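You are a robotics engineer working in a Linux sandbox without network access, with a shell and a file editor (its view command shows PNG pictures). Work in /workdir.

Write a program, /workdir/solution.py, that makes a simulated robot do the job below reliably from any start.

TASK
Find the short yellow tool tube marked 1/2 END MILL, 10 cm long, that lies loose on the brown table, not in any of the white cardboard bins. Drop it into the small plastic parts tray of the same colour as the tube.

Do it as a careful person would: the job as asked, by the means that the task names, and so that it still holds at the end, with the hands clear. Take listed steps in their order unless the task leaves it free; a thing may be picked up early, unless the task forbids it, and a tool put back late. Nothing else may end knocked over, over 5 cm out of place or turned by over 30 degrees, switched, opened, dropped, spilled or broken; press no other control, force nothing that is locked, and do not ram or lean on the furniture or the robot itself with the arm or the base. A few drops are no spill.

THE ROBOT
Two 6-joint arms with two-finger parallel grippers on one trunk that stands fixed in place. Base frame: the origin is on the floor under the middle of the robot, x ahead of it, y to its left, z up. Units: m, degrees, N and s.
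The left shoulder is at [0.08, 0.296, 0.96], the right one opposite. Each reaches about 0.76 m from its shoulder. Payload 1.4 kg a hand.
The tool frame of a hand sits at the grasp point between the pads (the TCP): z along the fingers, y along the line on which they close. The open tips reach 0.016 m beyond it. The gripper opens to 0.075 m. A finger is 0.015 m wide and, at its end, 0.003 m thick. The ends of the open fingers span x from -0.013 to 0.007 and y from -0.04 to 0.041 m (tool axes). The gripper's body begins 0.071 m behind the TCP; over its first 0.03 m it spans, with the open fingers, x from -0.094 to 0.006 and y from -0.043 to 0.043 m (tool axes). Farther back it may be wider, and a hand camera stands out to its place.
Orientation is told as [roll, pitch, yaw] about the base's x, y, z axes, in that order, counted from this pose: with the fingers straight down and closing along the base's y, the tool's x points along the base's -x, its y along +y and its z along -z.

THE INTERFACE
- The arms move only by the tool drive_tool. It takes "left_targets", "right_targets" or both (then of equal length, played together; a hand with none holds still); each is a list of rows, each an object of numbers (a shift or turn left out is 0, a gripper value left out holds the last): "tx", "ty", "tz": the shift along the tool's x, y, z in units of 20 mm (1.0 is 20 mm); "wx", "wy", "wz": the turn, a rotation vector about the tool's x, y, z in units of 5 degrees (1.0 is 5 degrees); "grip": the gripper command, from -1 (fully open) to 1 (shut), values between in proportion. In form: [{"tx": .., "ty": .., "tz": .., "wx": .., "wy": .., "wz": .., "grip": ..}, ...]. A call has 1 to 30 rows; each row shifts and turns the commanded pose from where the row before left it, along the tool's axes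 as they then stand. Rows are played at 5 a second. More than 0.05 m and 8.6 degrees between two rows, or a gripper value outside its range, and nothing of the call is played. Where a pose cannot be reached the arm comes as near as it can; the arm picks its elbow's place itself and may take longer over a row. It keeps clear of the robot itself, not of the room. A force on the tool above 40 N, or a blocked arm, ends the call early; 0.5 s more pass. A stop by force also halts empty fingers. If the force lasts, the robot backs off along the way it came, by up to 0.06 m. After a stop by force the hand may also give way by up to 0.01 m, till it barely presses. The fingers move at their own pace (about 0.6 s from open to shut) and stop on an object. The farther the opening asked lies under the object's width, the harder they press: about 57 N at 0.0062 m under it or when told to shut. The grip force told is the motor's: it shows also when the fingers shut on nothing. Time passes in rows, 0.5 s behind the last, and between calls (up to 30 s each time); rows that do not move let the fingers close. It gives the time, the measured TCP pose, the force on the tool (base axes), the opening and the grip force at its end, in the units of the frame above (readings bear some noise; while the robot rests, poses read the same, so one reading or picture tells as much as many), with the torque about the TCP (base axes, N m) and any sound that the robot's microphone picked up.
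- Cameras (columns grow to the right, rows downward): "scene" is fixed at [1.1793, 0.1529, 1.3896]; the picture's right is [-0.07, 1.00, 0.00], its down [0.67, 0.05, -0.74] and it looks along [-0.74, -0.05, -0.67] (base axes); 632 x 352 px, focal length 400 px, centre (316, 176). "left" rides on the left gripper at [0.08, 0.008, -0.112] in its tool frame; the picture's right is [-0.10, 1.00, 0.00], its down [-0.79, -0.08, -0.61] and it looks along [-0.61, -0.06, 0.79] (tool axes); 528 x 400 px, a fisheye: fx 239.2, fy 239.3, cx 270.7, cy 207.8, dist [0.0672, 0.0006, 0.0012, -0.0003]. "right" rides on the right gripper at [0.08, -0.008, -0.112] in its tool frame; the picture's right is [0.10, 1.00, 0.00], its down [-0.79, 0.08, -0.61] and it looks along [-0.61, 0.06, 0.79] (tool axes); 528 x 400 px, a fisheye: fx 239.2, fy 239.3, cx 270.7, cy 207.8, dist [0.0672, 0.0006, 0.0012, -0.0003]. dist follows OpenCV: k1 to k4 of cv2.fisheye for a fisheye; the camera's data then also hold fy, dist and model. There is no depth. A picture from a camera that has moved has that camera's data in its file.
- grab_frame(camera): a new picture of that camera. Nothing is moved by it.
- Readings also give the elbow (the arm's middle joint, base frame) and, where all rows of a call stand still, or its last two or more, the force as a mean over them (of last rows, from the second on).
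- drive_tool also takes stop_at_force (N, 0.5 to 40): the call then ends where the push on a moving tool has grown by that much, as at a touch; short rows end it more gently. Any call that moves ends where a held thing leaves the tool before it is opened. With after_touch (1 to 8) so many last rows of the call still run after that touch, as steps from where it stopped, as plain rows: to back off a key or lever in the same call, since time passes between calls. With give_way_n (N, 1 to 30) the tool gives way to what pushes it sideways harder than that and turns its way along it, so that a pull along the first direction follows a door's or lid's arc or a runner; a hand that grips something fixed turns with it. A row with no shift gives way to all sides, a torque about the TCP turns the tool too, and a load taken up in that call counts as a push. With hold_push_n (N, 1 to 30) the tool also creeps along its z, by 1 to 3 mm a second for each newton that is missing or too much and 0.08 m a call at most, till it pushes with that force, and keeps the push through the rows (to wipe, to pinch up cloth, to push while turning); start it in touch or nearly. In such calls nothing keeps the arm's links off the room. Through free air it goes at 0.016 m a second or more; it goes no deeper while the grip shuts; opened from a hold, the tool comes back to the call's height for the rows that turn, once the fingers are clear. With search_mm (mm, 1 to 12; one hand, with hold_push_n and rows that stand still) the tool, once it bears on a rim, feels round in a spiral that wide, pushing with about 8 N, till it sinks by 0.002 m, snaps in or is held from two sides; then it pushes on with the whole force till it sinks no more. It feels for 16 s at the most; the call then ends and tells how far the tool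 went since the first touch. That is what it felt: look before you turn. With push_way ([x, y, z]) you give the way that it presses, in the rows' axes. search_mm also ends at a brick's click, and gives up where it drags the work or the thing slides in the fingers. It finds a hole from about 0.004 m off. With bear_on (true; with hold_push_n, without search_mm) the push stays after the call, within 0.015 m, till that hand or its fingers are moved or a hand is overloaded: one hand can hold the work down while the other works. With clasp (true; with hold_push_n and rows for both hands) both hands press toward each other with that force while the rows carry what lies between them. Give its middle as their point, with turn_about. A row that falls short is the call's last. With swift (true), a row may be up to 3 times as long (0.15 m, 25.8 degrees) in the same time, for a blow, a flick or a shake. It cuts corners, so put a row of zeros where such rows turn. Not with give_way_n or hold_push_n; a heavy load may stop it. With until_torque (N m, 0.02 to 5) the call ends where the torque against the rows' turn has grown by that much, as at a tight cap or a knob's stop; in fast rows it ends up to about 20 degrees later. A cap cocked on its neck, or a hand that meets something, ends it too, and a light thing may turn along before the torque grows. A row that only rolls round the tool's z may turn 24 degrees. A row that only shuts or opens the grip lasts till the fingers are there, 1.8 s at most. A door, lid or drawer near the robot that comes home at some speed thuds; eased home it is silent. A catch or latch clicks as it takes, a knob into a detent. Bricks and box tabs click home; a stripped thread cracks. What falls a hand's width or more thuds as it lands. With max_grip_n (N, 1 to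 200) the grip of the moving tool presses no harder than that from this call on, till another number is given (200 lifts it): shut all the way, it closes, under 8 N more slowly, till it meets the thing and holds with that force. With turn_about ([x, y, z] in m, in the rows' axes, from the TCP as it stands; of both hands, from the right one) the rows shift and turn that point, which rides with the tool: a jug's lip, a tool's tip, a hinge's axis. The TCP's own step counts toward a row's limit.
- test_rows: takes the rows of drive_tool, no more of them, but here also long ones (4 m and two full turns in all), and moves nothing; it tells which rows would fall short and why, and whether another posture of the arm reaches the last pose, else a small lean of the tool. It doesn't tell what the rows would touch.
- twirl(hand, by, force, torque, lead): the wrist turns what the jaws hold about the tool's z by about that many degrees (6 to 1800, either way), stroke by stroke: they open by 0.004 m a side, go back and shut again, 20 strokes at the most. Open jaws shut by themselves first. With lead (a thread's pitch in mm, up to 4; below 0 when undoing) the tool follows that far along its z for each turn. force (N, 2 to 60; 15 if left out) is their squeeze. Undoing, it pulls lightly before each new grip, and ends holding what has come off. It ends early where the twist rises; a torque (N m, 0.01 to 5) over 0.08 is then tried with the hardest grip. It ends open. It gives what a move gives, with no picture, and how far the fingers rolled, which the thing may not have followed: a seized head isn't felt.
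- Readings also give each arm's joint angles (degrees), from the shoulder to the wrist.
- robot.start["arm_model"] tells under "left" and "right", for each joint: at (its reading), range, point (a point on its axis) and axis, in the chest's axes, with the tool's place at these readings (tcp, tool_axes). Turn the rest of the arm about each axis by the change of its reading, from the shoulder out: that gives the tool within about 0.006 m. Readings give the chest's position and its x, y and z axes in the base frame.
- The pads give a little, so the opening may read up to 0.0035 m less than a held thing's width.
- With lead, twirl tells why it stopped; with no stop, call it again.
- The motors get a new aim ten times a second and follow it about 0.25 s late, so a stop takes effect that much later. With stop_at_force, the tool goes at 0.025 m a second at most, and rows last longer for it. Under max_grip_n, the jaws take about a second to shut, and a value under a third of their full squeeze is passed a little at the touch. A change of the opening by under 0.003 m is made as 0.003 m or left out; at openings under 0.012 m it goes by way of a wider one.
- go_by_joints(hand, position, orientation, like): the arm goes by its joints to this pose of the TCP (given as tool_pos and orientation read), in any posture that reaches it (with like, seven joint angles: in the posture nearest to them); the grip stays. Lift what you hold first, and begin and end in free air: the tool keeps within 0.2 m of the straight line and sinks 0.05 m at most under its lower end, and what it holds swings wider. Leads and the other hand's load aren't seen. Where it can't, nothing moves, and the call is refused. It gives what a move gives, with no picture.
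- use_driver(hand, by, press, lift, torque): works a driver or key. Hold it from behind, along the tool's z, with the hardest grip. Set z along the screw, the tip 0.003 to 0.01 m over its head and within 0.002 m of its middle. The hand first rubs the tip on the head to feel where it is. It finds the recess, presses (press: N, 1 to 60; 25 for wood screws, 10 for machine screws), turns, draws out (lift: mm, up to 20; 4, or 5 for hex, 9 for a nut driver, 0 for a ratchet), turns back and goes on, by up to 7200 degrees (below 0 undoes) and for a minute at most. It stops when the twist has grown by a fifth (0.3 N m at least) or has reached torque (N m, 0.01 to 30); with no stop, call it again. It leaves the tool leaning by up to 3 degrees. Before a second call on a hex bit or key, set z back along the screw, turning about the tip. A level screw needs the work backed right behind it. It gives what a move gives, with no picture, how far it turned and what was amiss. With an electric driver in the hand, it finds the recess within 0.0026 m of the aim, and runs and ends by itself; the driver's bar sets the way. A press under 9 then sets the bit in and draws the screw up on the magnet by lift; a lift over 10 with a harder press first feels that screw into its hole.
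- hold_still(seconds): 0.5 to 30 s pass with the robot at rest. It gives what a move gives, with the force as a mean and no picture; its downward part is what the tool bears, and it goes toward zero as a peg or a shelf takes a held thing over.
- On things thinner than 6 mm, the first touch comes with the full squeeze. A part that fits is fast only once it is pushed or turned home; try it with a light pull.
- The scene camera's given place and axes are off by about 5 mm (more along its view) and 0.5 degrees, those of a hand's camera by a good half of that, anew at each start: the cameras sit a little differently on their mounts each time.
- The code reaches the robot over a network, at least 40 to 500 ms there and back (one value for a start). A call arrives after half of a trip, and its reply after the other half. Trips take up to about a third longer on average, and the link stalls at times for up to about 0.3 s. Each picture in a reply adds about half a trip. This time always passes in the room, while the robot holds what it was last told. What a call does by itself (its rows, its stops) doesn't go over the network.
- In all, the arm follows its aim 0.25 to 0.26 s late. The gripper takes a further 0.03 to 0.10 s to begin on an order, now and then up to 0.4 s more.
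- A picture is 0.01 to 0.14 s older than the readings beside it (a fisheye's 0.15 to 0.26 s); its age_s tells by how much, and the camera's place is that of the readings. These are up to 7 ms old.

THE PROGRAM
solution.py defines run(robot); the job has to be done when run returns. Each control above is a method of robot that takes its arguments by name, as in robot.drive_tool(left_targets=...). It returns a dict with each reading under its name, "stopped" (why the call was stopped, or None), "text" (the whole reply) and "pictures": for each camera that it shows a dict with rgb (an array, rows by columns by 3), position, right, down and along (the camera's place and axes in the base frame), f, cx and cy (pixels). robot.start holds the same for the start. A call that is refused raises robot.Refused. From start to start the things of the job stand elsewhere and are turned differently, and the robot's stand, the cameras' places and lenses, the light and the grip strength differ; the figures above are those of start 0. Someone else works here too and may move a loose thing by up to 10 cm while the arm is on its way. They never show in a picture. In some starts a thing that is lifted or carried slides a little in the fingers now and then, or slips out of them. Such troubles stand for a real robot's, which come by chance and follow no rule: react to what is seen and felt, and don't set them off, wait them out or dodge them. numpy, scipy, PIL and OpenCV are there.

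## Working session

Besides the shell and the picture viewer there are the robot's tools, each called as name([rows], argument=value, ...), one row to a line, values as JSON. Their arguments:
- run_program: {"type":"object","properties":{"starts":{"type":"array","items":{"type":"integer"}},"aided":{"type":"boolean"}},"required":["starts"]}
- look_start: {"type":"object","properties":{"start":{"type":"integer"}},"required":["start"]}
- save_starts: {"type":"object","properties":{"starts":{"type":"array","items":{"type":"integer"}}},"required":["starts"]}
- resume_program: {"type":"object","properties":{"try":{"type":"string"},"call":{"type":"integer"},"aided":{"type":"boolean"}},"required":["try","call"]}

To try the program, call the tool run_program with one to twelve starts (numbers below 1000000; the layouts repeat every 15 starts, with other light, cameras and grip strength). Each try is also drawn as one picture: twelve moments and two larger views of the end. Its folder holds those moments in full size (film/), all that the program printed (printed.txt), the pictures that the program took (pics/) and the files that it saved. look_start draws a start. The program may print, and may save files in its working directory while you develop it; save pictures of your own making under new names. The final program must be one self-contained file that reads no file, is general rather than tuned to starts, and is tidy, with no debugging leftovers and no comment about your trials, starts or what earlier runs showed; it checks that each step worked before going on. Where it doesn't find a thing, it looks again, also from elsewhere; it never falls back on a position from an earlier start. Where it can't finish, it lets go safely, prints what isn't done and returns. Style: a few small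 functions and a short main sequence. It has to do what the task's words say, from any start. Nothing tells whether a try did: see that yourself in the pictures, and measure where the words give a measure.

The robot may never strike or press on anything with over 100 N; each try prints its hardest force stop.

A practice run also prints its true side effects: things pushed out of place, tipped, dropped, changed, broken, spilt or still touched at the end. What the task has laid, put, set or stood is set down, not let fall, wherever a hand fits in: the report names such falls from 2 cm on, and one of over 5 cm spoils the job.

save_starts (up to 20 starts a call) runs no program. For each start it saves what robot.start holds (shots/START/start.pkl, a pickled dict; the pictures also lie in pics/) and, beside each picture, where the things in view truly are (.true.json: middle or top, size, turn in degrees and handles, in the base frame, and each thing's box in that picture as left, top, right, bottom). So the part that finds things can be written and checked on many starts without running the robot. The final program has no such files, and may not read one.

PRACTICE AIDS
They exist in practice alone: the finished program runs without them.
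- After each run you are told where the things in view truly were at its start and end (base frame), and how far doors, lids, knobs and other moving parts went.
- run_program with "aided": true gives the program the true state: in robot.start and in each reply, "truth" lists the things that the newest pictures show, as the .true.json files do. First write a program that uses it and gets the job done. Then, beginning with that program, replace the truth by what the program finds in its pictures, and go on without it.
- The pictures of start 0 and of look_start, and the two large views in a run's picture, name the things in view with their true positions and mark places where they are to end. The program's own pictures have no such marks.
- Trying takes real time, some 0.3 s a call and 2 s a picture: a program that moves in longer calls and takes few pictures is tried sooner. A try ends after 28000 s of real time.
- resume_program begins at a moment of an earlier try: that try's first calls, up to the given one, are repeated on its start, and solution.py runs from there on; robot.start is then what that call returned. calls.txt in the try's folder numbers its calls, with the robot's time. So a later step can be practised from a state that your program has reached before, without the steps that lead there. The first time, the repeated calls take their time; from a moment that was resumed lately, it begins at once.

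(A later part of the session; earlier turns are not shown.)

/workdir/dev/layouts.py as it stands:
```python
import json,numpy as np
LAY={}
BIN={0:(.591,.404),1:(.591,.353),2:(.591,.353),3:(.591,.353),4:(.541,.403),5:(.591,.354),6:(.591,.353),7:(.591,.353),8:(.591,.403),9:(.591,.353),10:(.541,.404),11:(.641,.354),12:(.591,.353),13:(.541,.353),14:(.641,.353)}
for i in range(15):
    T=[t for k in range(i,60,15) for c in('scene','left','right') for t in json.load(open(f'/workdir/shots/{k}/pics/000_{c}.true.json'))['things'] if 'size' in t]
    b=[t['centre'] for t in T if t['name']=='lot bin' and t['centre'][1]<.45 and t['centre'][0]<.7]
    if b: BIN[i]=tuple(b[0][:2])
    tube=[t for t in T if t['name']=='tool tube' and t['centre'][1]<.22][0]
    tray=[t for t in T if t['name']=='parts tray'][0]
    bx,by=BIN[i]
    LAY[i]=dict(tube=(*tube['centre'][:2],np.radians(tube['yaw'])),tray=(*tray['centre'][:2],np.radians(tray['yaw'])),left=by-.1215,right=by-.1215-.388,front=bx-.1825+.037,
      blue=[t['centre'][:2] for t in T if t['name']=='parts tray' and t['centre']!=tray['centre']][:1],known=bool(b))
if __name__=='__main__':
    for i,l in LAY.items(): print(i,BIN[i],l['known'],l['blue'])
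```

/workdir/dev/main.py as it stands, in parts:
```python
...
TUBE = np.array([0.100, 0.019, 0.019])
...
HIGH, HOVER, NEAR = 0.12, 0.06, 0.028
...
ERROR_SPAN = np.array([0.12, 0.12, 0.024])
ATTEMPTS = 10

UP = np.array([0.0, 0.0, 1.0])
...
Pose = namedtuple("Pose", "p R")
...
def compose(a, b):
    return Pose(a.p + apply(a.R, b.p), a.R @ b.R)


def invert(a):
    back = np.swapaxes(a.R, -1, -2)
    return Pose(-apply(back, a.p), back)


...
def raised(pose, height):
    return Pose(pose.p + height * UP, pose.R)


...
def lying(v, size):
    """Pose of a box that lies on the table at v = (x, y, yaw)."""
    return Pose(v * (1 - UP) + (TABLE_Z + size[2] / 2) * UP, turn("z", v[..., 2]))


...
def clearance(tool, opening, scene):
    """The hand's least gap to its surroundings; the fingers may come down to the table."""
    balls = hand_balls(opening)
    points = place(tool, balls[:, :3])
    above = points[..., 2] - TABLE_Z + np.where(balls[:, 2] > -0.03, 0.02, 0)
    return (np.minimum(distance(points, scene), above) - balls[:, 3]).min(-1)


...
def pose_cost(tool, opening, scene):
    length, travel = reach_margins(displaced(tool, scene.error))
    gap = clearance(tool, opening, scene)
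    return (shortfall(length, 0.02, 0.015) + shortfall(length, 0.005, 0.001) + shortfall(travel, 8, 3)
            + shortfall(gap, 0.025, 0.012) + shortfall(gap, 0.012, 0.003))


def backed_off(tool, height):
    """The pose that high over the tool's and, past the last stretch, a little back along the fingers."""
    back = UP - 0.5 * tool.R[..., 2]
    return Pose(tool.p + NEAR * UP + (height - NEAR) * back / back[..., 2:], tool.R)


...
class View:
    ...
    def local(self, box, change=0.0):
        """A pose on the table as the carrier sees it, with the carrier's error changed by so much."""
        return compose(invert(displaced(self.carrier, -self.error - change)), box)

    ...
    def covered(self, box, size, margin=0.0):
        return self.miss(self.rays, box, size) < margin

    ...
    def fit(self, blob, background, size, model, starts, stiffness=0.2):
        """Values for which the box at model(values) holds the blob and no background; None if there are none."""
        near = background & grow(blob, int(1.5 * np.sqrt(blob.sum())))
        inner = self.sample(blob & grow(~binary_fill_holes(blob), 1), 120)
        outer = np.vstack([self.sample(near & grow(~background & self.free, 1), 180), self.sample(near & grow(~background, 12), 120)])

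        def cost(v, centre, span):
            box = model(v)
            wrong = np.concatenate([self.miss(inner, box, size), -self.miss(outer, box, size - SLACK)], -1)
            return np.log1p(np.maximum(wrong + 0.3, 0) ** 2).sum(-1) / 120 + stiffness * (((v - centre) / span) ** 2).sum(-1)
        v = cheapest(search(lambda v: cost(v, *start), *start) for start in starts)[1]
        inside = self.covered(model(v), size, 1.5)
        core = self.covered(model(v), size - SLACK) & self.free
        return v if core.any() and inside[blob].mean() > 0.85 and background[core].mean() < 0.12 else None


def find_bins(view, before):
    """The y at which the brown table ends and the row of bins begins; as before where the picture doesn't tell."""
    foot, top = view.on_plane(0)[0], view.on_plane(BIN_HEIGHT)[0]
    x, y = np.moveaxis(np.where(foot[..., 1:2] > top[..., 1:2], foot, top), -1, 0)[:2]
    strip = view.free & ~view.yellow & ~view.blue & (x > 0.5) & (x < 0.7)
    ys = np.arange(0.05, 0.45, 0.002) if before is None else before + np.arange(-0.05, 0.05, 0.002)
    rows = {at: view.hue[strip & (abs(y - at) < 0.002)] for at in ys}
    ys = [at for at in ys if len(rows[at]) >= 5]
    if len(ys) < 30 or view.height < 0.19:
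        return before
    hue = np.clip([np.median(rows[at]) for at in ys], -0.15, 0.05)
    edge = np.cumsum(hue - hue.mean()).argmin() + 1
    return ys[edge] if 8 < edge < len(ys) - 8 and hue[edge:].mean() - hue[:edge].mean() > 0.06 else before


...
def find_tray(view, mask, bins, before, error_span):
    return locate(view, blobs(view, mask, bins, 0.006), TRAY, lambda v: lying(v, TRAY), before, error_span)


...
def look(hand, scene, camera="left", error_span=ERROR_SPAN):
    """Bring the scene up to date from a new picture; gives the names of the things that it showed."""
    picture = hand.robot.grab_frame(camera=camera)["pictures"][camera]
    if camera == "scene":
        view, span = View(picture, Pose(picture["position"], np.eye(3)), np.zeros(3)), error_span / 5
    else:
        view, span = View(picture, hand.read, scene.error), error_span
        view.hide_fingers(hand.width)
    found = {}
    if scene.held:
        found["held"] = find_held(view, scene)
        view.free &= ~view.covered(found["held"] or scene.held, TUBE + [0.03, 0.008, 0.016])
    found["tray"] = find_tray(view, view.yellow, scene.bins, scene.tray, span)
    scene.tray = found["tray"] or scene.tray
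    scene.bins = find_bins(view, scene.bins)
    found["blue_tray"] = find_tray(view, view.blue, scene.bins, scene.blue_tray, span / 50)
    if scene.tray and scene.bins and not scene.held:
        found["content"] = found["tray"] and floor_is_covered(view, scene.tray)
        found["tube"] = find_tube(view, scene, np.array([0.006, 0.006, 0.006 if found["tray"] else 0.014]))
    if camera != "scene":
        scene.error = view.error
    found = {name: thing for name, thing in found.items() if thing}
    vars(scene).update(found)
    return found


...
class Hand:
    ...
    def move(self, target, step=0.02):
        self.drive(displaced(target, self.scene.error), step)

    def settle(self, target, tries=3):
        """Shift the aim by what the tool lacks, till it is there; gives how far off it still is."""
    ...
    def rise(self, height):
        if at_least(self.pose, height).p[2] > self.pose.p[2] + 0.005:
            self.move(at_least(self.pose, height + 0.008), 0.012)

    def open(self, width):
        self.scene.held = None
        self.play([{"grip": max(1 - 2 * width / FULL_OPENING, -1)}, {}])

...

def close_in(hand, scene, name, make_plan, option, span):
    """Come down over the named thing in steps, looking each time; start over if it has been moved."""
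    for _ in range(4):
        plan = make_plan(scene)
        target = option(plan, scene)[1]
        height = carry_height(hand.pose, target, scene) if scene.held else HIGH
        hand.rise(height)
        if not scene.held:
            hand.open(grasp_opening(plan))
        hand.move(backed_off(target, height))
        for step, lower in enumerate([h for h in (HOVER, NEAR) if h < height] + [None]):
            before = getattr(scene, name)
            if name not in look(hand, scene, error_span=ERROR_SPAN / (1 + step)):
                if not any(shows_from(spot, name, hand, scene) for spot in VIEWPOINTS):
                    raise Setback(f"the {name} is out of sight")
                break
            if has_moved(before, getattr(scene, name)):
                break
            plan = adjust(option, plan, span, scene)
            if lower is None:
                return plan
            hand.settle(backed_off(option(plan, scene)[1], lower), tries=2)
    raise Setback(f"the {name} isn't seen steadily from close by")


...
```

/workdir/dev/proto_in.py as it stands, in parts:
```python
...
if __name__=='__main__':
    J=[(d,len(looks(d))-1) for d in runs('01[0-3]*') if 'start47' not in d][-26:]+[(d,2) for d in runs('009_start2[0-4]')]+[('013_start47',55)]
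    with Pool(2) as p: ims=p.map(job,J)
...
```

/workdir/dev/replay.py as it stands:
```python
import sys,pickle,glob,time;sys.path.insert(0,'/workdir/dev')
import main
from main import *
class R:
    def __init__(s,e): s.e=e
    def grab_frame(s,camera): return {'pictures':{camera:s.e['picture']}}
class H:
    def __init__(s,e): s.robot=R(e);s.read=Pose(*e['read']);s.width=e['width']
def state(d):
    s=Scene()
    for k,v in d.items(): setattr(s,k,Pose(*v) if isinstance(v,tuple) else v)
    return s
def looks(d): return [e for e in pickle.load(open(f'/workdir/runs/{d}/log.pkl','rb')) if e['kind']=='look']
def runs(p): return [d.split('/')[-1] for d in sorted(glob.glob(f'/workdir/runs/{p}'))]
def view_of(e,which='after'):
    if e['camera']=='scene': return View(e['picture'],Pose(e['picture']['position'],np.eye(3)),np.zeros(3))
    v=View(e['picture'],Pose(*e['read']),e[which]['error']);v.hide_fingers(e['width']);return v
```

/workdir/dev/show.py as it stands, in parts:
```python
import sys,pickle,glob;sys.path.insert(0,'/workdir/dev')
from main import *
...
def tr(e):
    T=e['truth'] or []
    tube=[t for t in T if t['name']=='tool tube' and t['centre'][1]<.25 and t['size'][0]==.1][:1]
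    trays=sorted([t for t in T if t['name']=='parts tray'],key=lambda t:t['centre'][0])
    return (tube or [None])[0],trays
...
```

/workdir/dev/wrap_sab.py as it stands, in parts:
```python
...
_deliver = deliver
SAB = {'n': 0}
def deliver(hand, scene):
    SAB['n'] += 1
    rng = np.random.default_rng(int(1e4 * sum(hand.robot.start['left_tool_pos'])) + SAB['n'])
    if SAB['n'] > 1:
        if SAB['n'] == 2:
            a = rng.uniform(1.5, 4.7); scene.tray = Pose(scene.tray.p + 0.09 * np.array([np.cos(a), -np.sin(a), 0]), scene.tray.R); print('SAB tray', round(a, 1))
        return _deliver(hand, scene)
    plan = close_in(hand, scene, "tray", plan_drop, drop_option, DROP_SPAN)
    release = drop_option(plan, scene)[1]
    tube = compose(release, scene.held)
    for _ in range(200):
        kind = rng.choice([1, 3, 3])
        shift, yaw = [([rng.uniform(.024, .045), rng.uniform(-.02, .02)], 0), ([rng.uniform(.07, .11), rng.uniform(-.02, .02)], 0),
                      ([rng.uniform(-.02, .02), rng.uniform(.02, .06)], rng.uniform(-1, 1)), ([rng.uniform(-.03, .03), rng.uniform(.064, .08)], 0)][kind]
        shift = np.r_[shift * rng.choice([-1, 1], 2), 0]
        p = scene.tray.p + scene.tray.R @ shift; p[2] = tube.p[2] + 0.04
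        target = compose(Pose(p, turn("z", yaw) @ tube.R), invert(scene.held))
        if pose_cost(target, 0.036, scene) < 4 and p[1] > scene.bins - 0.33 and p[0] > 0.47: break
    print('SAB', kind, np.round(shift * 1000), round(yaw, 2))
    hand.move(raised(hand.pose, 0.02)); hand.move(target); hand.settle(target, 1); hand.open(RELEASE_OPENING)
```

run_program(starts=[47,48,50,53,55,59], aided=true)

```text
start 47: the program ran to its end; ended at 129 s after 69 calls; force stops 0; side effects: none; picture: runs/014_start47/film.png
truly, at the start (base frame, m): tool tube middle [0.715, 0.161, 0.749], turned -20.0 degrees; parts tray middle [0.593, -0.061, 0.755], turned -151.0 degrees; tool tube middle [0.527, 0.515, 0.759], turned -4.0 degrees; end mill middle [0.503, 0.594, 0.75], turned -1.0 degrees; tool tube middle [0.531, 0.563, 0.753], turned 7.0 degrees; tool tube middle [0.504, 0.633, 0.756], turned -168.0 degrees; tool tube middle [0.533, 0.377, 0.753], turned -177.0 degrees; tool tube middle [0.522, 0.687, 0.759], turned 8.0 degrees; tool tube middle [0.623, 0.446, 0.756], turned 0.0 degrees; lot bin middle [0.591, 0.353, 0.838], turned -90.0 degrees; drill bit middle [0.62, 0.413, 0.747], turned -176.0 degrees; lot bin middle [0.595, 0.602, 0.838], turned -90.0 degrees; drill bit middle [0.596, 0.312, 0.748], turned -176.0 degrees
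truly, at the end (base frame, m): tool tube middle [0.591, -0.076, 0.752], turned 40.0 degrees; parts tray middle [0.594, -0.063, 0.755], turned -152.0 degrees; tool tube middle [0.62, 0.27, 0.756], turned 3.0 degrees; flange nut middle [0.849, -0.01, 0.751], turned -50.0 degrees; flange nut middle [0.849, 0.03, 0.751], turned -70.0 degrees; flange nut middle [0.849, 0.07, 0.751], turned -90.0 degrees; drill bit middle [0.596, 0.312, 0.748], turned -176.0 degrees; parts tray middle [0.869, 0.03, 0.755], turned -90.0 degrees; flange nut middle [0.889, -0.01, 0.751], turned 10.0 degrees; flange nut middle [0.889, 0.03, 0.751], turned -10.0 degrees; flange nut middle [0.889, 0.07, 0.751], turned -30.0 degrees; lot bin middle [0.591, 0.353, 0.838], turned -90.0 degrees; tool tube middle [0.533, 0.377, 0.753], turned -177.0 degrees
truly, parts that move: horizontal mill emergency stop slides from 0 (shut) to 8 (open) mm: 0 at the start, 0 to 0 on the way, 0 at the end
SAB 3 [-14.  66.   0.] 0
SAB tray 2.4
Done: the tube lies in the yellow tray.
clock 128.6 looks 19

start 48: the program ran to its end; ended at 103 s after 65 calls; force stops 0; side effects: none; picture: runs/014_start48/film.png
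truly, at the start (base frame, m): tool tube middle [0.536, 0.11, 0.749], turned -45.0 degrees; parts tray middle [0.653, -0.106, 0.755], turned -3.0 degrees; tool tube middle [0.527, 0.515, 0.759], turned -4.0 degrees; tool tube middle [0.533, 0.377, 0.753], turned -177.0 degrees; end mill middle [0.503, 0.594, 0.75], turned -1.0 degrees; tool tube middle [0.531, 0.563, 0.753], turned 7.0 degrees; tool tube middle [0.504, 0.633, 0.756], turned -168.0 degrees; tool tube middle [0.522, 0.687, 0.759], turned 8.0 degrees; lot bin middle [0.591, 0.353, 0.838], turned -90.0 degrees; tool tube middle [0.623, 0.446, 0.756], turned 0.0 degrees; drill bit middle [0.62, 0.413, 0.747], turned -176.0 degrees; drill bit middle [0.596, 0.312, 0.748], turned -176.0 degrees; lot bin middle [0.595, 0.602, 0.838], turned -90.0 degrees; tool tube middle [0.62, 0.27, 0.756], turned 3.0 degrees
truly, at the end (base frame, m): tool tube middle [0.647, -0.112, 0.752], turned -9.0 degrees; parts tray middle [0.653, -0.107, 0.755], turned -3.0 degrees; flange nut middle [0.834, -0.01, 0.751], turned -50.0 degrees; flange nut middle [0.834, 0.03, 0.751], turned -70.0 degrees; flange nut middle [0.834, 0.07, 0.751], turned -90.0 degrees; parts tray middle [0.854, 0.03, 0.755], turned -90.0 degrees; flange nut middle [0.874, -0.01, 0.751], turned 10.0 degrees; flange nut middle [0.874, 0.03, 0.751], turned -10.0 degrees; flange nut middle [0.874, 0.07, 0.751], turned -30.0 degrees; tool tube middle [0.62, 0.27, 0.756], turned 3.0 degrees; drill bit middle [0.596, 0.312, 0.748], turned -176.0 degrees; lot bin middle [0.591, 0.353, 0.838], turned -90.0 degrees; tool tube middle [0.533, 0.377, 0.753], turned -177.0 degrees
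truly, parts that move: horizontal mill emergency stop slides from 0 (shut) to 8 (open) mm: 0 at the start, 0 to 0 on the way, 0 at the end
SAB 3 [10. 78.  0.] 0
SAB tray 4.5
Done: the tube lies in the yellow tray.
clock 102.5 looks 18

start 50: the program ran to its end; ended at 397 s after 218 calls; force stops 0; side effects: none; picture: runs/014_start50/film.png
truly, at the start (base frame, m): tool tube middle [0.549, 0.152, 0.749], turned -111.0 degrees; parts tray middle [0.581, -0.083, 0.755], turned -57.0 degrees; tool tube middle [0.527, 0.515, 0.759], turned -4.0 degrees; end mill middle [0.503, 0.594, 0.75], turned -1.0 degrees; tool tube middle [0.531, 0.563, 0.753], turned 7.0 degrees; tool tube middle [0.504, 0.633, 0.756], turned -168.0 degrees; tool tube middle [0.533, 0.377, 0.753], turned -177.0 degrees; tool tube middle [0.522, 0.687, 0.759], turned 8.0 degrees; tool tube middle [0.623, 0.446, 0.756], turned 0.0 degrees; lot bin middle [0.591, 0.353, 0.838], turned -90.0 degrees; lot bin middle [0.595, 0.602, 0.838], turned -90.0 degrees; drill bit middle [0.62, 0.413, 0.747], turned -176.0 degrees; drill bit middle [0.596, 0.312, 0.748], turned -176.0 degrees
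truly, at the end (base frame, m): tool tube middle [0.501, -0.102, 0.749], turned 136.0 degrees; parts tray middle [0.581, -0.083, 0.755], turned -57.0 degrees; tool tube middle [0.62, 0.27, 0.756], turned 3.0 degrees; tool tube middle [0.533, 0.377, 0.753], turned -177.0 degrees; drill bit middle [0.596, 0.312, 0.748], turned -176.0 degrees; lot bin middle [0.591, 0.353, 0.838], turned -90.0 degrees
SAB 3 [-27. -74.   0.] 0
Setback: the tube isn't seen steadily from close by.
Setback: the tube isn't seen steadily from close by.
Setback: the fingers missed the tube.
Setback: the tube isn't seen steadily from close by.
Setback: the tube isn't seen steadily from close by.
Setback: the fingers missed the tube.
Setback: the fingers missed the tube.
Setback: the fingers missed the tube.
Setback: the tube isn't seen steadily from close by.
Not done: the tube still lies outside the yellow tray.
clock 397.0 looks 61

start 53: the program ran to its end; ended at 103 s after 61 calls; force stops 0; side effects: none; picture: runs/014_start53/film.png
truly, at the start (base frame, m): tool tube middle [0.525, 0.149, 0.749], turned -63.0 degrees; parts tray middle [0.708, -0.006, 0.755], turned -66.0 degrees
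truly, at the end (base frame, m): tool tube middle [0.709, 0.012, 0.752], turned 131.0 degrees; parts tray middle [0.696, 0.018, 0.755], turned -70.0 degrees; flange nut middle [0.834, 0.04, 0.751], turned -50.0 degrees; flange nut middle [0.834, 0.08, 0.751], turned -70.0 degrees; flange nut middle [0.834, 0.12, 0.751], turned -90.0 degrees; parts tray middle [0.854, 0.08, 0.755], turned -90.0 degrees; flange nut middle [0.874, 0.04, 0.751], turned 10.0 degrees; flange nut middle [0.874, 0.08, 0.751], turned -10.0 degrees; flange nut middle [0.874, 0.12, 0.751], turned -30.0 degrees; lot bin middle [0.641, 0.404, 0.838], turned -90.0 degrees; tool tube middle [0.583, 0.427, 0.753], turned -177.0 degrees; drill bit middle [0.67, 0.463, 0.747], turned -176.0 degrees
truly, parts that move: horizontal mill emergency stop slides from 0 (shut) to 8 (open) mm: 0 at the start, 0 to 0 on the way, 0 at the end
SAB 1 [-93.  -1.   0.] 0
SAB tray 3.8
Done: the tube lies in the yellow tray.
clock 102.3 looks 19

start 55: the program ran to its end; ended at 102 s after 65 calls; force stops 0; side effects: none; picture: runs/014_start55/film.png
truly, at the start (base frame, m): tool tube middle [0.666, 0.172, 0.749], turned 16.0 degrees; parts tray middle [0.698, -0.032, 0.755], turned 94.0 degrees; tool tube middle [0.57, 0.32, 0.756], turned 3.0 degrees; drill bit middle [0.546, 0.362, 0.748], turned -176.0 degrees; tool tube middle [0.483, 0.427, 0.753], turned -177.0 degrees; lot bin middle [0.541, 0.403, 0.838], turned -90.0 degrees; drill bit middle [0.57, 0.463, 0.747], turned -176.0 degrees; tool tube middle [0.573, 0.496, 0.756], turned 0.0 degrees; tool tube middle [0.477, 0.565, 0.759], turned -4.0 degrees
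truly, at the end (base frame, m): tool tube middle [0.692, -0.034, 0.752], turned -74.0 degrees; parts tray middle [0.698, -0.035, 0.755], turned 94.0 degrees; flange nut middle [0.84, -0.002, 0.751], turned -50.0 degrees; flange nut middle [0.84, 0.038, 0.751], turned -70.0 degrees; flange nut middle [0.84, 0.078, 0.751], turned -90.0 degrees; parts tray middle [0.86, 0.038, 0.755], turned -90.0 degrees; flange nut middle [0.88, -0.002, 0.751], turned 10.0 degrees; flange nut middle [0.88, 0.038, 0.751], turned -10.0 degrees; flange nut middle [0.88, 0.078, 0.751], turned -30.0 degrees; tool tube middle [0.57, 0.32, 0.756], turned 3.0 degrees; drill bit middle [0.546, 0.362, 0.748], turned -176.0 degrees; lot bin middle [0.541, 0.403, 0.838], turned -90.0 degrees; small carton middle [0.837, 0.348, 0.76], turned 38.0 degrees
SAB 1 [-93.  -7.   0.] 0
SAB tray 4.0
Done: the tube lies in the yellow tray.
clock 102.2 looks 18

start 59: the program ran to its end; ended at 144 s after 81 calls; force stops 0; side effects: none; picture: runs/014_start59/film.png
truly, at the start (base frame, m): tool tube middle [0.54, 0.091, 0.749], turned -119.0 degrees; parts tray middle [0.634, -0.071, 0.755], turned -161.0 degrees; tool tube middle [0.577, 0.515, 0.759], turned -4.0 degrees; end mill middle [0.553, 0.594, 0.75], turned -1.0 degrees; tool tube middle [0.554, 0.633, 0.756], turned -168.0 degrees; tool tube middle [0.581, 0.563, 0.753], turned 7.0 degrees; tool tube middle [0.583, 0.377, 0.753], turned -177.0 degrees; tool tube middle [0.572, 0.687, 0.759], turned 8.0 degrees
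truly, at the end (base frame, m): tool tube middle [0.654, -0.083, 0.752], turned -153.0 degrees; parts tray middle [0.638, -0.079, 0.755], turned -160.0 degrees; flange nut middle [0.762, -0.01, 0.751], turned -50.0 degrees; flange nut middle [0.762, 0.03, 0.751], turned -70.0 degrees; flange nut middle [0.762, 0.07, 0.751], turned -90.0 degrees; parts tray middle [0.782, 0.03, 0.755], turned -90.0 degrees; flange nut middle [0.802, -0.01, 0.751], turned 10.0 degrees; flange nut middle [0.802, 0.03, 0.751], turned -10.0 degrees; flange nut middle [0.802, 0.07, 0.751], turned -30.0 degrees; tool tube middle [0.67, 0.27, 0.756], turned 3.0 degrees; drill bit middle [0.646, 0.312, 0.748], turned -176.0 degrees; lot bin middle [0.641, 0.353, 0.838], turned -90.0 degrees; tool tube middle [0.583, 0.377, 0.753], turned -177.0 degrees
SAB 3 [25. 80.  0.] 0
SAB tray 4.6
Done: the tube lies in the yellow tray.
clock 143.3 looks 22
```

```bash
cd /workdir && python dev/show.py t 014_start50 | cut -c1-110 | sed -n '9,32p';python dev/show.py t 014_start53 | cut -c1-110 | sed -n '8,24p'; python dev/show.py s 014_start50 8 9 10 11 12 13 14 15 20 21 22 23
```

```text
 7 <genex left  z263 w35 err[2. 1. 5.] wall -10 tray(-26 2 0|-3) tube(-21 6 0|-6) blue
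 8 close_ left  z146 w58 err[2. 1. 5.] wall -10 tube(-5 0 0|-4) blue
 9 close_ left  z 81 w58 err[2. 1. 3.] wall -10 tube(-5 5 15|-5) blue
10 close_ left  z139 w61 err[2. 1. 5.] wall -16 tube(-5 2 0|-3) blue
11 close_ left  z134 w45 err[2. 1. 4.] wall -16 tube(-6 4 15|-3) blue
12 close_ left  z136 w45 err[2. 1. 2.] wall -16 tube(-5 3 15|-5) blue
13 close_ left  z 77 w45 err[2. 1. 4.] wall -16 tube(-3 2 0|-6)
14 <genex left  z262 w45 err[3. 1. 9.] wall -16 tray(-29 0 0|-2) tube(-22 2 0|-6) blue
15 close_ left  z152 w59 err[3. 1. 9.] wall -34 tube(-7 0 0|-4) blue
16 close_ left  z 69 w59 err[3. 1. 9.] wall -34 tube(-8 5 15|-6)
17 close_ left  z143 w59 err[ 3.  1. 13.] wall -30 tube(-9 2 0|-4) blue
18 close_ left  z145 w62 err[ 3.  1. 11.] wall -34 tube(-10 4 15|-4)
19 close_ left  z146 w59 err[ 3.  1. 11.] wall -30 tube(-8 1 0|-4) blue
20 <genex left  z272 w59 err[ 3.  1. 13.] wall -18 tray(-29 0 0|-3) tube(-22 4 0|-5) blue
21 close_ left  z152 w56 err[ 3.  1. 13.] wall -18 tube(-7 0 0|-4) blue
22 close_ left  z 90 w56 err[ 3.  1. 13.] wall -18 tube(-10 7 15|-5) blue
23 close_ left  z143 w59 err[ 3.  1. 15.] wall -32 tube(-9 2 0|-3) blue
24 close_ left  z152 w62 err[ 3.  1. 20.] wall -36 tube(-10 4 0|-3) blue
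25 close_ left  z 99 w62 err[ 3.  1. 21.] wall -36 tube(-11 6 0|-4)
26 close_ left  z 63 w62 err[ 3.  1. 23.] wall -36 tube(-14 10 0|-2)
27 <genex left  z284 w35 err[ 4.  2. 23.] wall -22 tray(-27 -1 0|-3) tube(-22 5 0|-5) blue
28 close_ left  z161 w48 err[ 4.  2. 22.] wall -22 tube(-9 1 0|-3)
29 close_ left  z 98 w48 err[ 4.  2. 22.] wall -22 tube(-14 9 15|-3)
30 close_ left  z157 w57 err[ 4.  2. 22.] wall -42 tube(-12 2 0|-1) blue
 6 close_ left  z 65 w18 err[ 1. -0.  2.] wall -4 tray(0 -12 0|1) held(0 -10 2|3)tilt 31/44 blue
 7 <genex left  z263 w35 err[ 1. -0.  2.] wall 0 blue
 8 <genex scene z263 w35 err[ 1. -0.  2.] wall 4 tray(0 2 0|0) tube(2 1 0|0) blue
 9 close_ left  z146 w46 err[ 1. -0.  1.] wall 6 tube(4 5 0|0) blue
10 close_ left  z 82 w46 err[ 1. -0. -2.] wall 6 tube(6 5 0|0) blue
11 close_ left  z 44 w46 err[ 1. -0. -2.] wall 6 tray(6 2 0|0) tube(6 4 0|0) blue
12 pick   left  z 74 w18 err[ 1. -0. -2.] wall 6 held(-1 5 11|-1)tilt 0/66 blue
13 close_ left  z 78 w18 err[7. 3. 1.] wall 6 tray(6 -22 0|-5) held(2 -13 9|0)tilt 14/102 blue
14 close_ left  z113 w18 err[2. 3. 4.] wall 6 tray(3 -13 0|0) held(-2 -11 6|1)tilt 23/118 blue
15 close_ left  z 89 w18 err[1. 2. 3.] wall 6 tray(2 -12 0|0) held(-1 -10 8|0)tilt 28/116 blue
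16 <genex left  z264 w36 err[1. 0. 6.] wall -2 tray(0 2 0|0) blue
17 <genex scene z264 w36 err[1. 0. 6.] wall 4 tray(1 2 0|0) blue CONTENT
18 survey left  z150 w36 err[1. 1. 4.] wall 4 tray(3 -4 0|0) blue CONTENT tex[ 20.  72. 101. 128.]
```

View /tmp/m0.png

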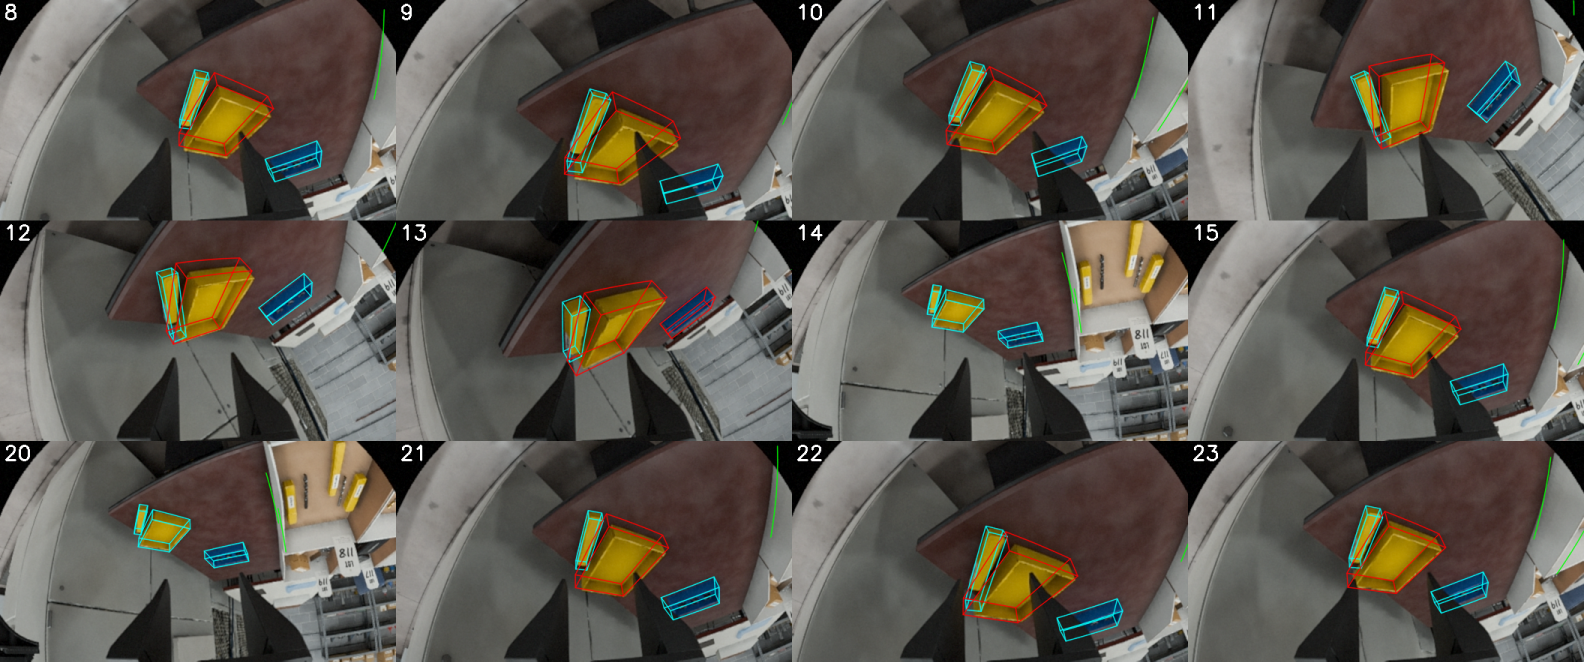

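```bash
cd /workdir && cp dev/main.py dev/main_v2.py && python - <<'E'
p='dev/main.py';s=open(p).read()
def rep(a,b):
    global s
    assert s.count(a)==1,(s.count(a),a)
    s=s.replace(a,b)
rep("if len(ys) < 30 or view.height < 0.19:","if len(ys) < 50 or view.height < 0.19:")
rep("np.log1p(np.maximum(wrong + 0.3, 0) ** 2).sum(-1)","np.log1p(np.clip(wrong + 0.3, 0, CAP) ** 2).sum(-1)")
rep("inside[blob].mean() > 0.85","inside[blob].mean() > (0.85 if size is TUBE else ACC)")
rep("ATTEMPTS = 10","ATTEMPTS = 10\nCAP, ACC, EXC = 6, 0.7, 1")
rep('''    found["tray"] = find_tray(view, view.yellow, scene.bins, scene.tray, span)''','''    tube = view.covered(view.local(scene.tube), TUBE + 0.01) if EXC and scene.tube and not scene.held else np.False_
    found["tray"] = find_tray(view, view.yellow & ~tube, scene.bins, scene.tray, span)''')
open(p,'w').write(s)
E
cat > dev/seq2.py <<'E'
import sys;sys.path.insert(0,'/workdir/dev')
from replay import *
from show import tr
from multiprocessing import Pool
def job(a):
    d,k0,k1,cfg=a;main.CAP,main.ACC,main.EXC=cfg;L=looks(d);s=state(L[k0]['before']);out=[]
    for e in L[k0:k1]:
        z=e['read'][0][2]-.74
        f=look(H(e),s,e['camera'],ERROR_SPAN/(1+(e['by']=='close_in')*(int(z<.11)+int(z<.062))))
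        tube,trays=tr(e);tray=min(trays,key=lambda t:np.linalg.norm(s.tray.p-t['centre'])) if trays else None
        rel=np.linalg.norm((s.tube.p-s.tray.p)-np.subtract(tube['centre'],tray['centre']))*1000 if tube and tray else -1
        out.append('%s%s%d%s'%('T'*('tray' in f),'t'*('tube' in f),rel,'^'*bool(tube and abs(s.tube.p[2]-tube['centre'][2])>.005)))
    return ' '.join(out)
J=[('014_start50',7,20),('013_start47',9,13),('014_start53',7,12),('011_start41',3,15),('009_start22',6,9)]
for d in ['014_start47','014_start48','014_start55','014_start59']:
    L=looks(d);k=[i for i,e in enumerate(L) if e['by']=='pick'];k0=next(i for i in range(k[0]+1,len(L)) if not L[i]['before']['held']);J.append((d,k0,k[1]))
with Pool(2) as p:
    for cfg in eval(sys.argv[1]): print(cfg,' | '.join(p.map(job,[j+(cfg,) for j in J])))
E
time OMP_NUM_THREADS=1 python dev/seq2.py '[(1e9,.85,0),(1e9,.7,1),(6,.7,0),(6,.7,1),(12,.7,1)]'
```

```text
(1000000000.0, 0.85, 0) Tt6 t21 t26^ t21 t25^ t26^ t22 Tt7 t22 t26^ t20 t25^ t21 | Tt8 Tt1 t4 t4 | 174 Tt1 t5 t6 Tt1 | Tt1 Tt0 Tt0 Tt1 Tt2 Tt1 Tt1 Tt1 Tt2 Tt1 Tt1 Tt1 | Tt7 t5 t8 | Tt3 Tt3 t6 t7 | Tt3 Tt4 Tt1 Tt1 | Tt7 Tt5 Tt7 t11 | Tt8 t140^ Tt4 t12 t9 t10
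(1000000000.0, 0.7, 1) Tt6 Tt11 Tt6 Tt6 Tt5 Tt5 Tt4 Tt6 Tt11 Tt6 Tt6 Tt7 Tt6 | Tt8 Tt1 Tt1 Tt1 | Tt6 Tt1 t3 t5 Tt1 | Tt1 Tt0 Tt0 Tt1 Tt2 Tt1 Tt1 Tt1 Tt2 Tt1 Tt1 Tt1 | Tt7 Tt5 Tt6 | Tt3 Tt3 Tt3 Tt4 | Tt3 Tt4 Tt1 Tt1 | Tt7 Tt5 Tt7 t11 | Tt3 Tt3 Tt3 Tt4 Tt1 Tt0
(6, 0.7, 0) Tt6 Tt7 Tt6 Tt7 Tt6 Tt6 Tt5 Tt7 Tt7 Tt6 Tt8 Tt7 Tt7 | Tt6 Tt0 Tt0 Tt1 | Tt5 Tt1 t4 t6 Tt1 | Tt1 Tt0 Tt0 Tt1 Tt2 Tt1 Tt1 Tt1 Tt2 Tt1 Tt2 Tt1 | Tt7 t5 t8 | Tt2 Tt3 Tt3 Tt4 | Tt3 Tt4 Tt1 Tt1 | Tt6 Tt5 Tt7 t10 | Tt5 Tt3 Tt4 Tt5 Tt2 Tt1
(6, 0.7, 1) Tt6 Tt7 Tt5 Tt6 Tt5 Tt4 Tt3 Tt4 Tt7 Tt6 Tt5 Tt6 Tt6 | Tt6 Tt0 Tt0 Tt0 | Tt5 Tt1 t4 t6 Tt1 | Tt1 Tt0 Tt0 Tt1 Tt2 Tt1 Tt1 Tt1 Tt2 Tt1 Tt2 Tt1 | Tt7 Tt5 Tt6 | Tt2 Tt3 Tt3 Tt4 | Tt3 Tt4 Tt1 Tt1 | Tt6 Tt5 Tt8 t11 | Tt3 Tt3 Tt4 Tt4 Tt1 Tt0
(12, 0.7, 1) Tt6 Tt10 Tt6 Tt6 Tt5 Tt5 Tt4 Tt5 Tt11 Tt6 Tt6 Tt7 Tt6 | Tt8 Tt1 Tt1 Tt0 | Tt6 Tt1 t3 t5 Tt1 | Tt1 Tt0 Tt0 Tt0 Tt2 Tt1 Tt1 Tt1 Tt2 Tt1 Tt1 Tt1 | Tt7 Tt5 Tt6 | Tt3 Tt3 Tt3 Tt4 | Tt3 Tt4 Tt1 Tt1 | Tt6 Tt5 Tt7 t11 | Tt3 Tt3 Tt4 Tt4 Tt1 Tt1
real	1m19.583s
user	2m11.439s
sys	0m13.045s
```

```bash
cd /workdir && python - <<'E'
p='dev/main.py';s=open(p).read()
def rep(a,b):
    global s
    assert s.count(a)==1,(s.count(a),a)
    s=s.replace(a,b)
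rep("0, CAP)","0, 6)")
rep("else ACC)","else 0.7)")
rep("\nCAP, ACC, EXC = 6, 0.7, 1","")
rep("if EXC and scene.tube","if scene.tube")
open(p,'w').write(s)
E
cat > dev/traymoves.py <<'E'
import sys;sys.path.insert(0,'/workdir/dev')
from replay import *
from show import tr
for p in sys.argv[1:]:
  for d in runs(p):
    last=None;out=[]
    for k,e in enumerate(looks(d)):
        _,trays=tr(e)
        if not trays or not e['after']['tray']: continue
        t=min(trays,key=lambda t:np.linalg.norm(e['after']['tray'][0]-t['centre']))
        if np.linalg.norm(e['after']['tray'][0]-t['centre'])>.11: continue
        if last is not None and np.linalg.norm(np.subtract(t['centre'],last))>.0025: out.append((k,e['by'],np.round(np.subtract(t['centre'],last)*1000).tolist()))
        last=t['centre']
    if out: print(d,out)
E
python dev/traymoves.py '014*' '01[012]*'
cat > dev/regress.py <<'E'
import sys;sys.path.insert(0,'/workdir/dev')
from replay import *
from show import tr
from multiprocessing import Pool
def job(d):
    out=[]
    for k,e in enumerate(looks(d)):
        s=state(e['before']);z=e['read'][0][2]-.74
        f=look(H(e),s,e['camera'],ERROR_SPAN/(3 if e['by']=='pick' else 1+(e['by']=='close_in')*(int(z<.11)+int(z<.062))))
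        for n in 'tube','tray','held':
            if (n in f)!=(n in e['found']): out.append('%d%s%s%s'%(k,e['camera'][0],'+' if n in f else '-',n))
            elif n in f:
                x=np.linalg.norm(f[n].p-e['after'][n][0])
                if x>.008: out.append('%d%s~%s%d'%(k,e['camera'][0],n,x*1000))
    return d[4:]+' '+' '.join(out)
with Pool(2) as p: print('\n'.join(p.map(job,runs(sys.argv[1]))))
E
OMP_NUM_THREADS=1 python dev/regress.py '01[12]*'
```

```text
014_start53 [(7, '<genexpr>', [-13.0, 26.0, 0.0])]
014_start55 [(7, '<genexpr>', [0.0, -3.0, 0.0])]
014_start59 [(9, '<genexpr>', [1.0, -3.0, 0.0]), (15, 'pick', [3.0, -5.0, 0.0])]
start39 
start40 
start41 
start42 
start43 
start44 
start5 
start7 12s+tube 12s-tray
start30 
start41 
```

```bash
cd /workdir && python dev/show.py t 011_start7 | cut -c1-120 | tail -4; python dev/show.py s 011_start7 0 11 12
```

```text
10 close_ left  z 65 w18 err[ 1. -4.  9.] wall -19 tray(2 -7 0|-1) held(2 -9 1|-3)tilt 4/9
11 shows_ left  z269 w35 err[ 2. -3.  8.] wall -9 tray(-15 -3 0|-1) blue CONTENT
12 shows_ scene z269 w35 err[ 2. -3.  8.] wall 7 tray(-22 1 0|-1) CONTENT
13 survey left  z151 w35 err[ 1. -4. 12.] wall 7 tray(-9 -9 0|-3) blue CONTENT tex[ 24. 138. 201. 231.]
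```

View /tmp/m0.png

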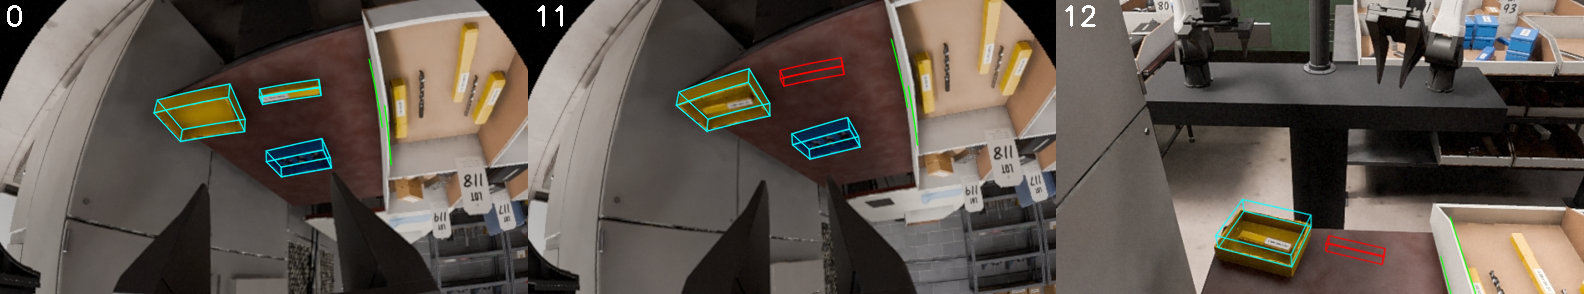

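```bash
cd /workdir && python - <<'E'
p='dev/main.py';s=open(p).read()
def rep(a,b):
    global s
    assert s.count(a)==1,(s.count(a),a)
    s=s.replace(a,b)
rep("    if scene.tray and scene.bins and not scene.held:\n","    if (found[\"tray\"] if camera == \"scene\" else scene.tray) and scene.bins and not scene.held:\n")
open(p,'w').write(s)
p='dev/wrap_sab.py';s=open(p).read()
rep('''    if SAB['n'] > 1:
        if SAB['n'] == 2:
            a = rng.uniform(1.5, 4.7); scene.tray = Pose(scene.tray.p + 0.09 * np.array([np.cos(a), -np.sin(a), 0]), scene.tray.R); print('SAB tray', round(a, 1))
        return _deliver(hand, scene)
''','''    if SAB['n'] > 2:
        return _deliver(hand, scene)
    if SAB['n'] == 2:
        for _ in range(2000):
            yaw = rng.uniform(-np.pi, np.pi); gap = rng.uniform(.012, .03)
            spot = lying(np.array([rng.uniform(.5, .7), scene.bins - gap - .05 * abs(np.sin(yaw)) - .0095 * abs(np.cos(yaw)), yaw]), TUBE)
            target = raised(compose(spot, invert(scene.held)), 0.012)
            if clearance(target, 0.036, scene) > 0.008 and pose_cost(target, 0.036, scene) < 6: break
        else:
            return _deliver(hand, scene)
        print('SAB wall', np.round(spot.p, 3), round(yaw, 2), round(gap, 3))
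        hand.rise(HIGH); hand.move(backed_off(target, HIGH)); hand.settle(raised(target, NEAR), 1); hand.settle(target, 1)
        return hand.open(0.03)
''')
open(p,'w').write(s)
E
cat dev/main.py dev/wrap.py dev/wrap_sab.py > solution.py
```

```text
(no output)
```

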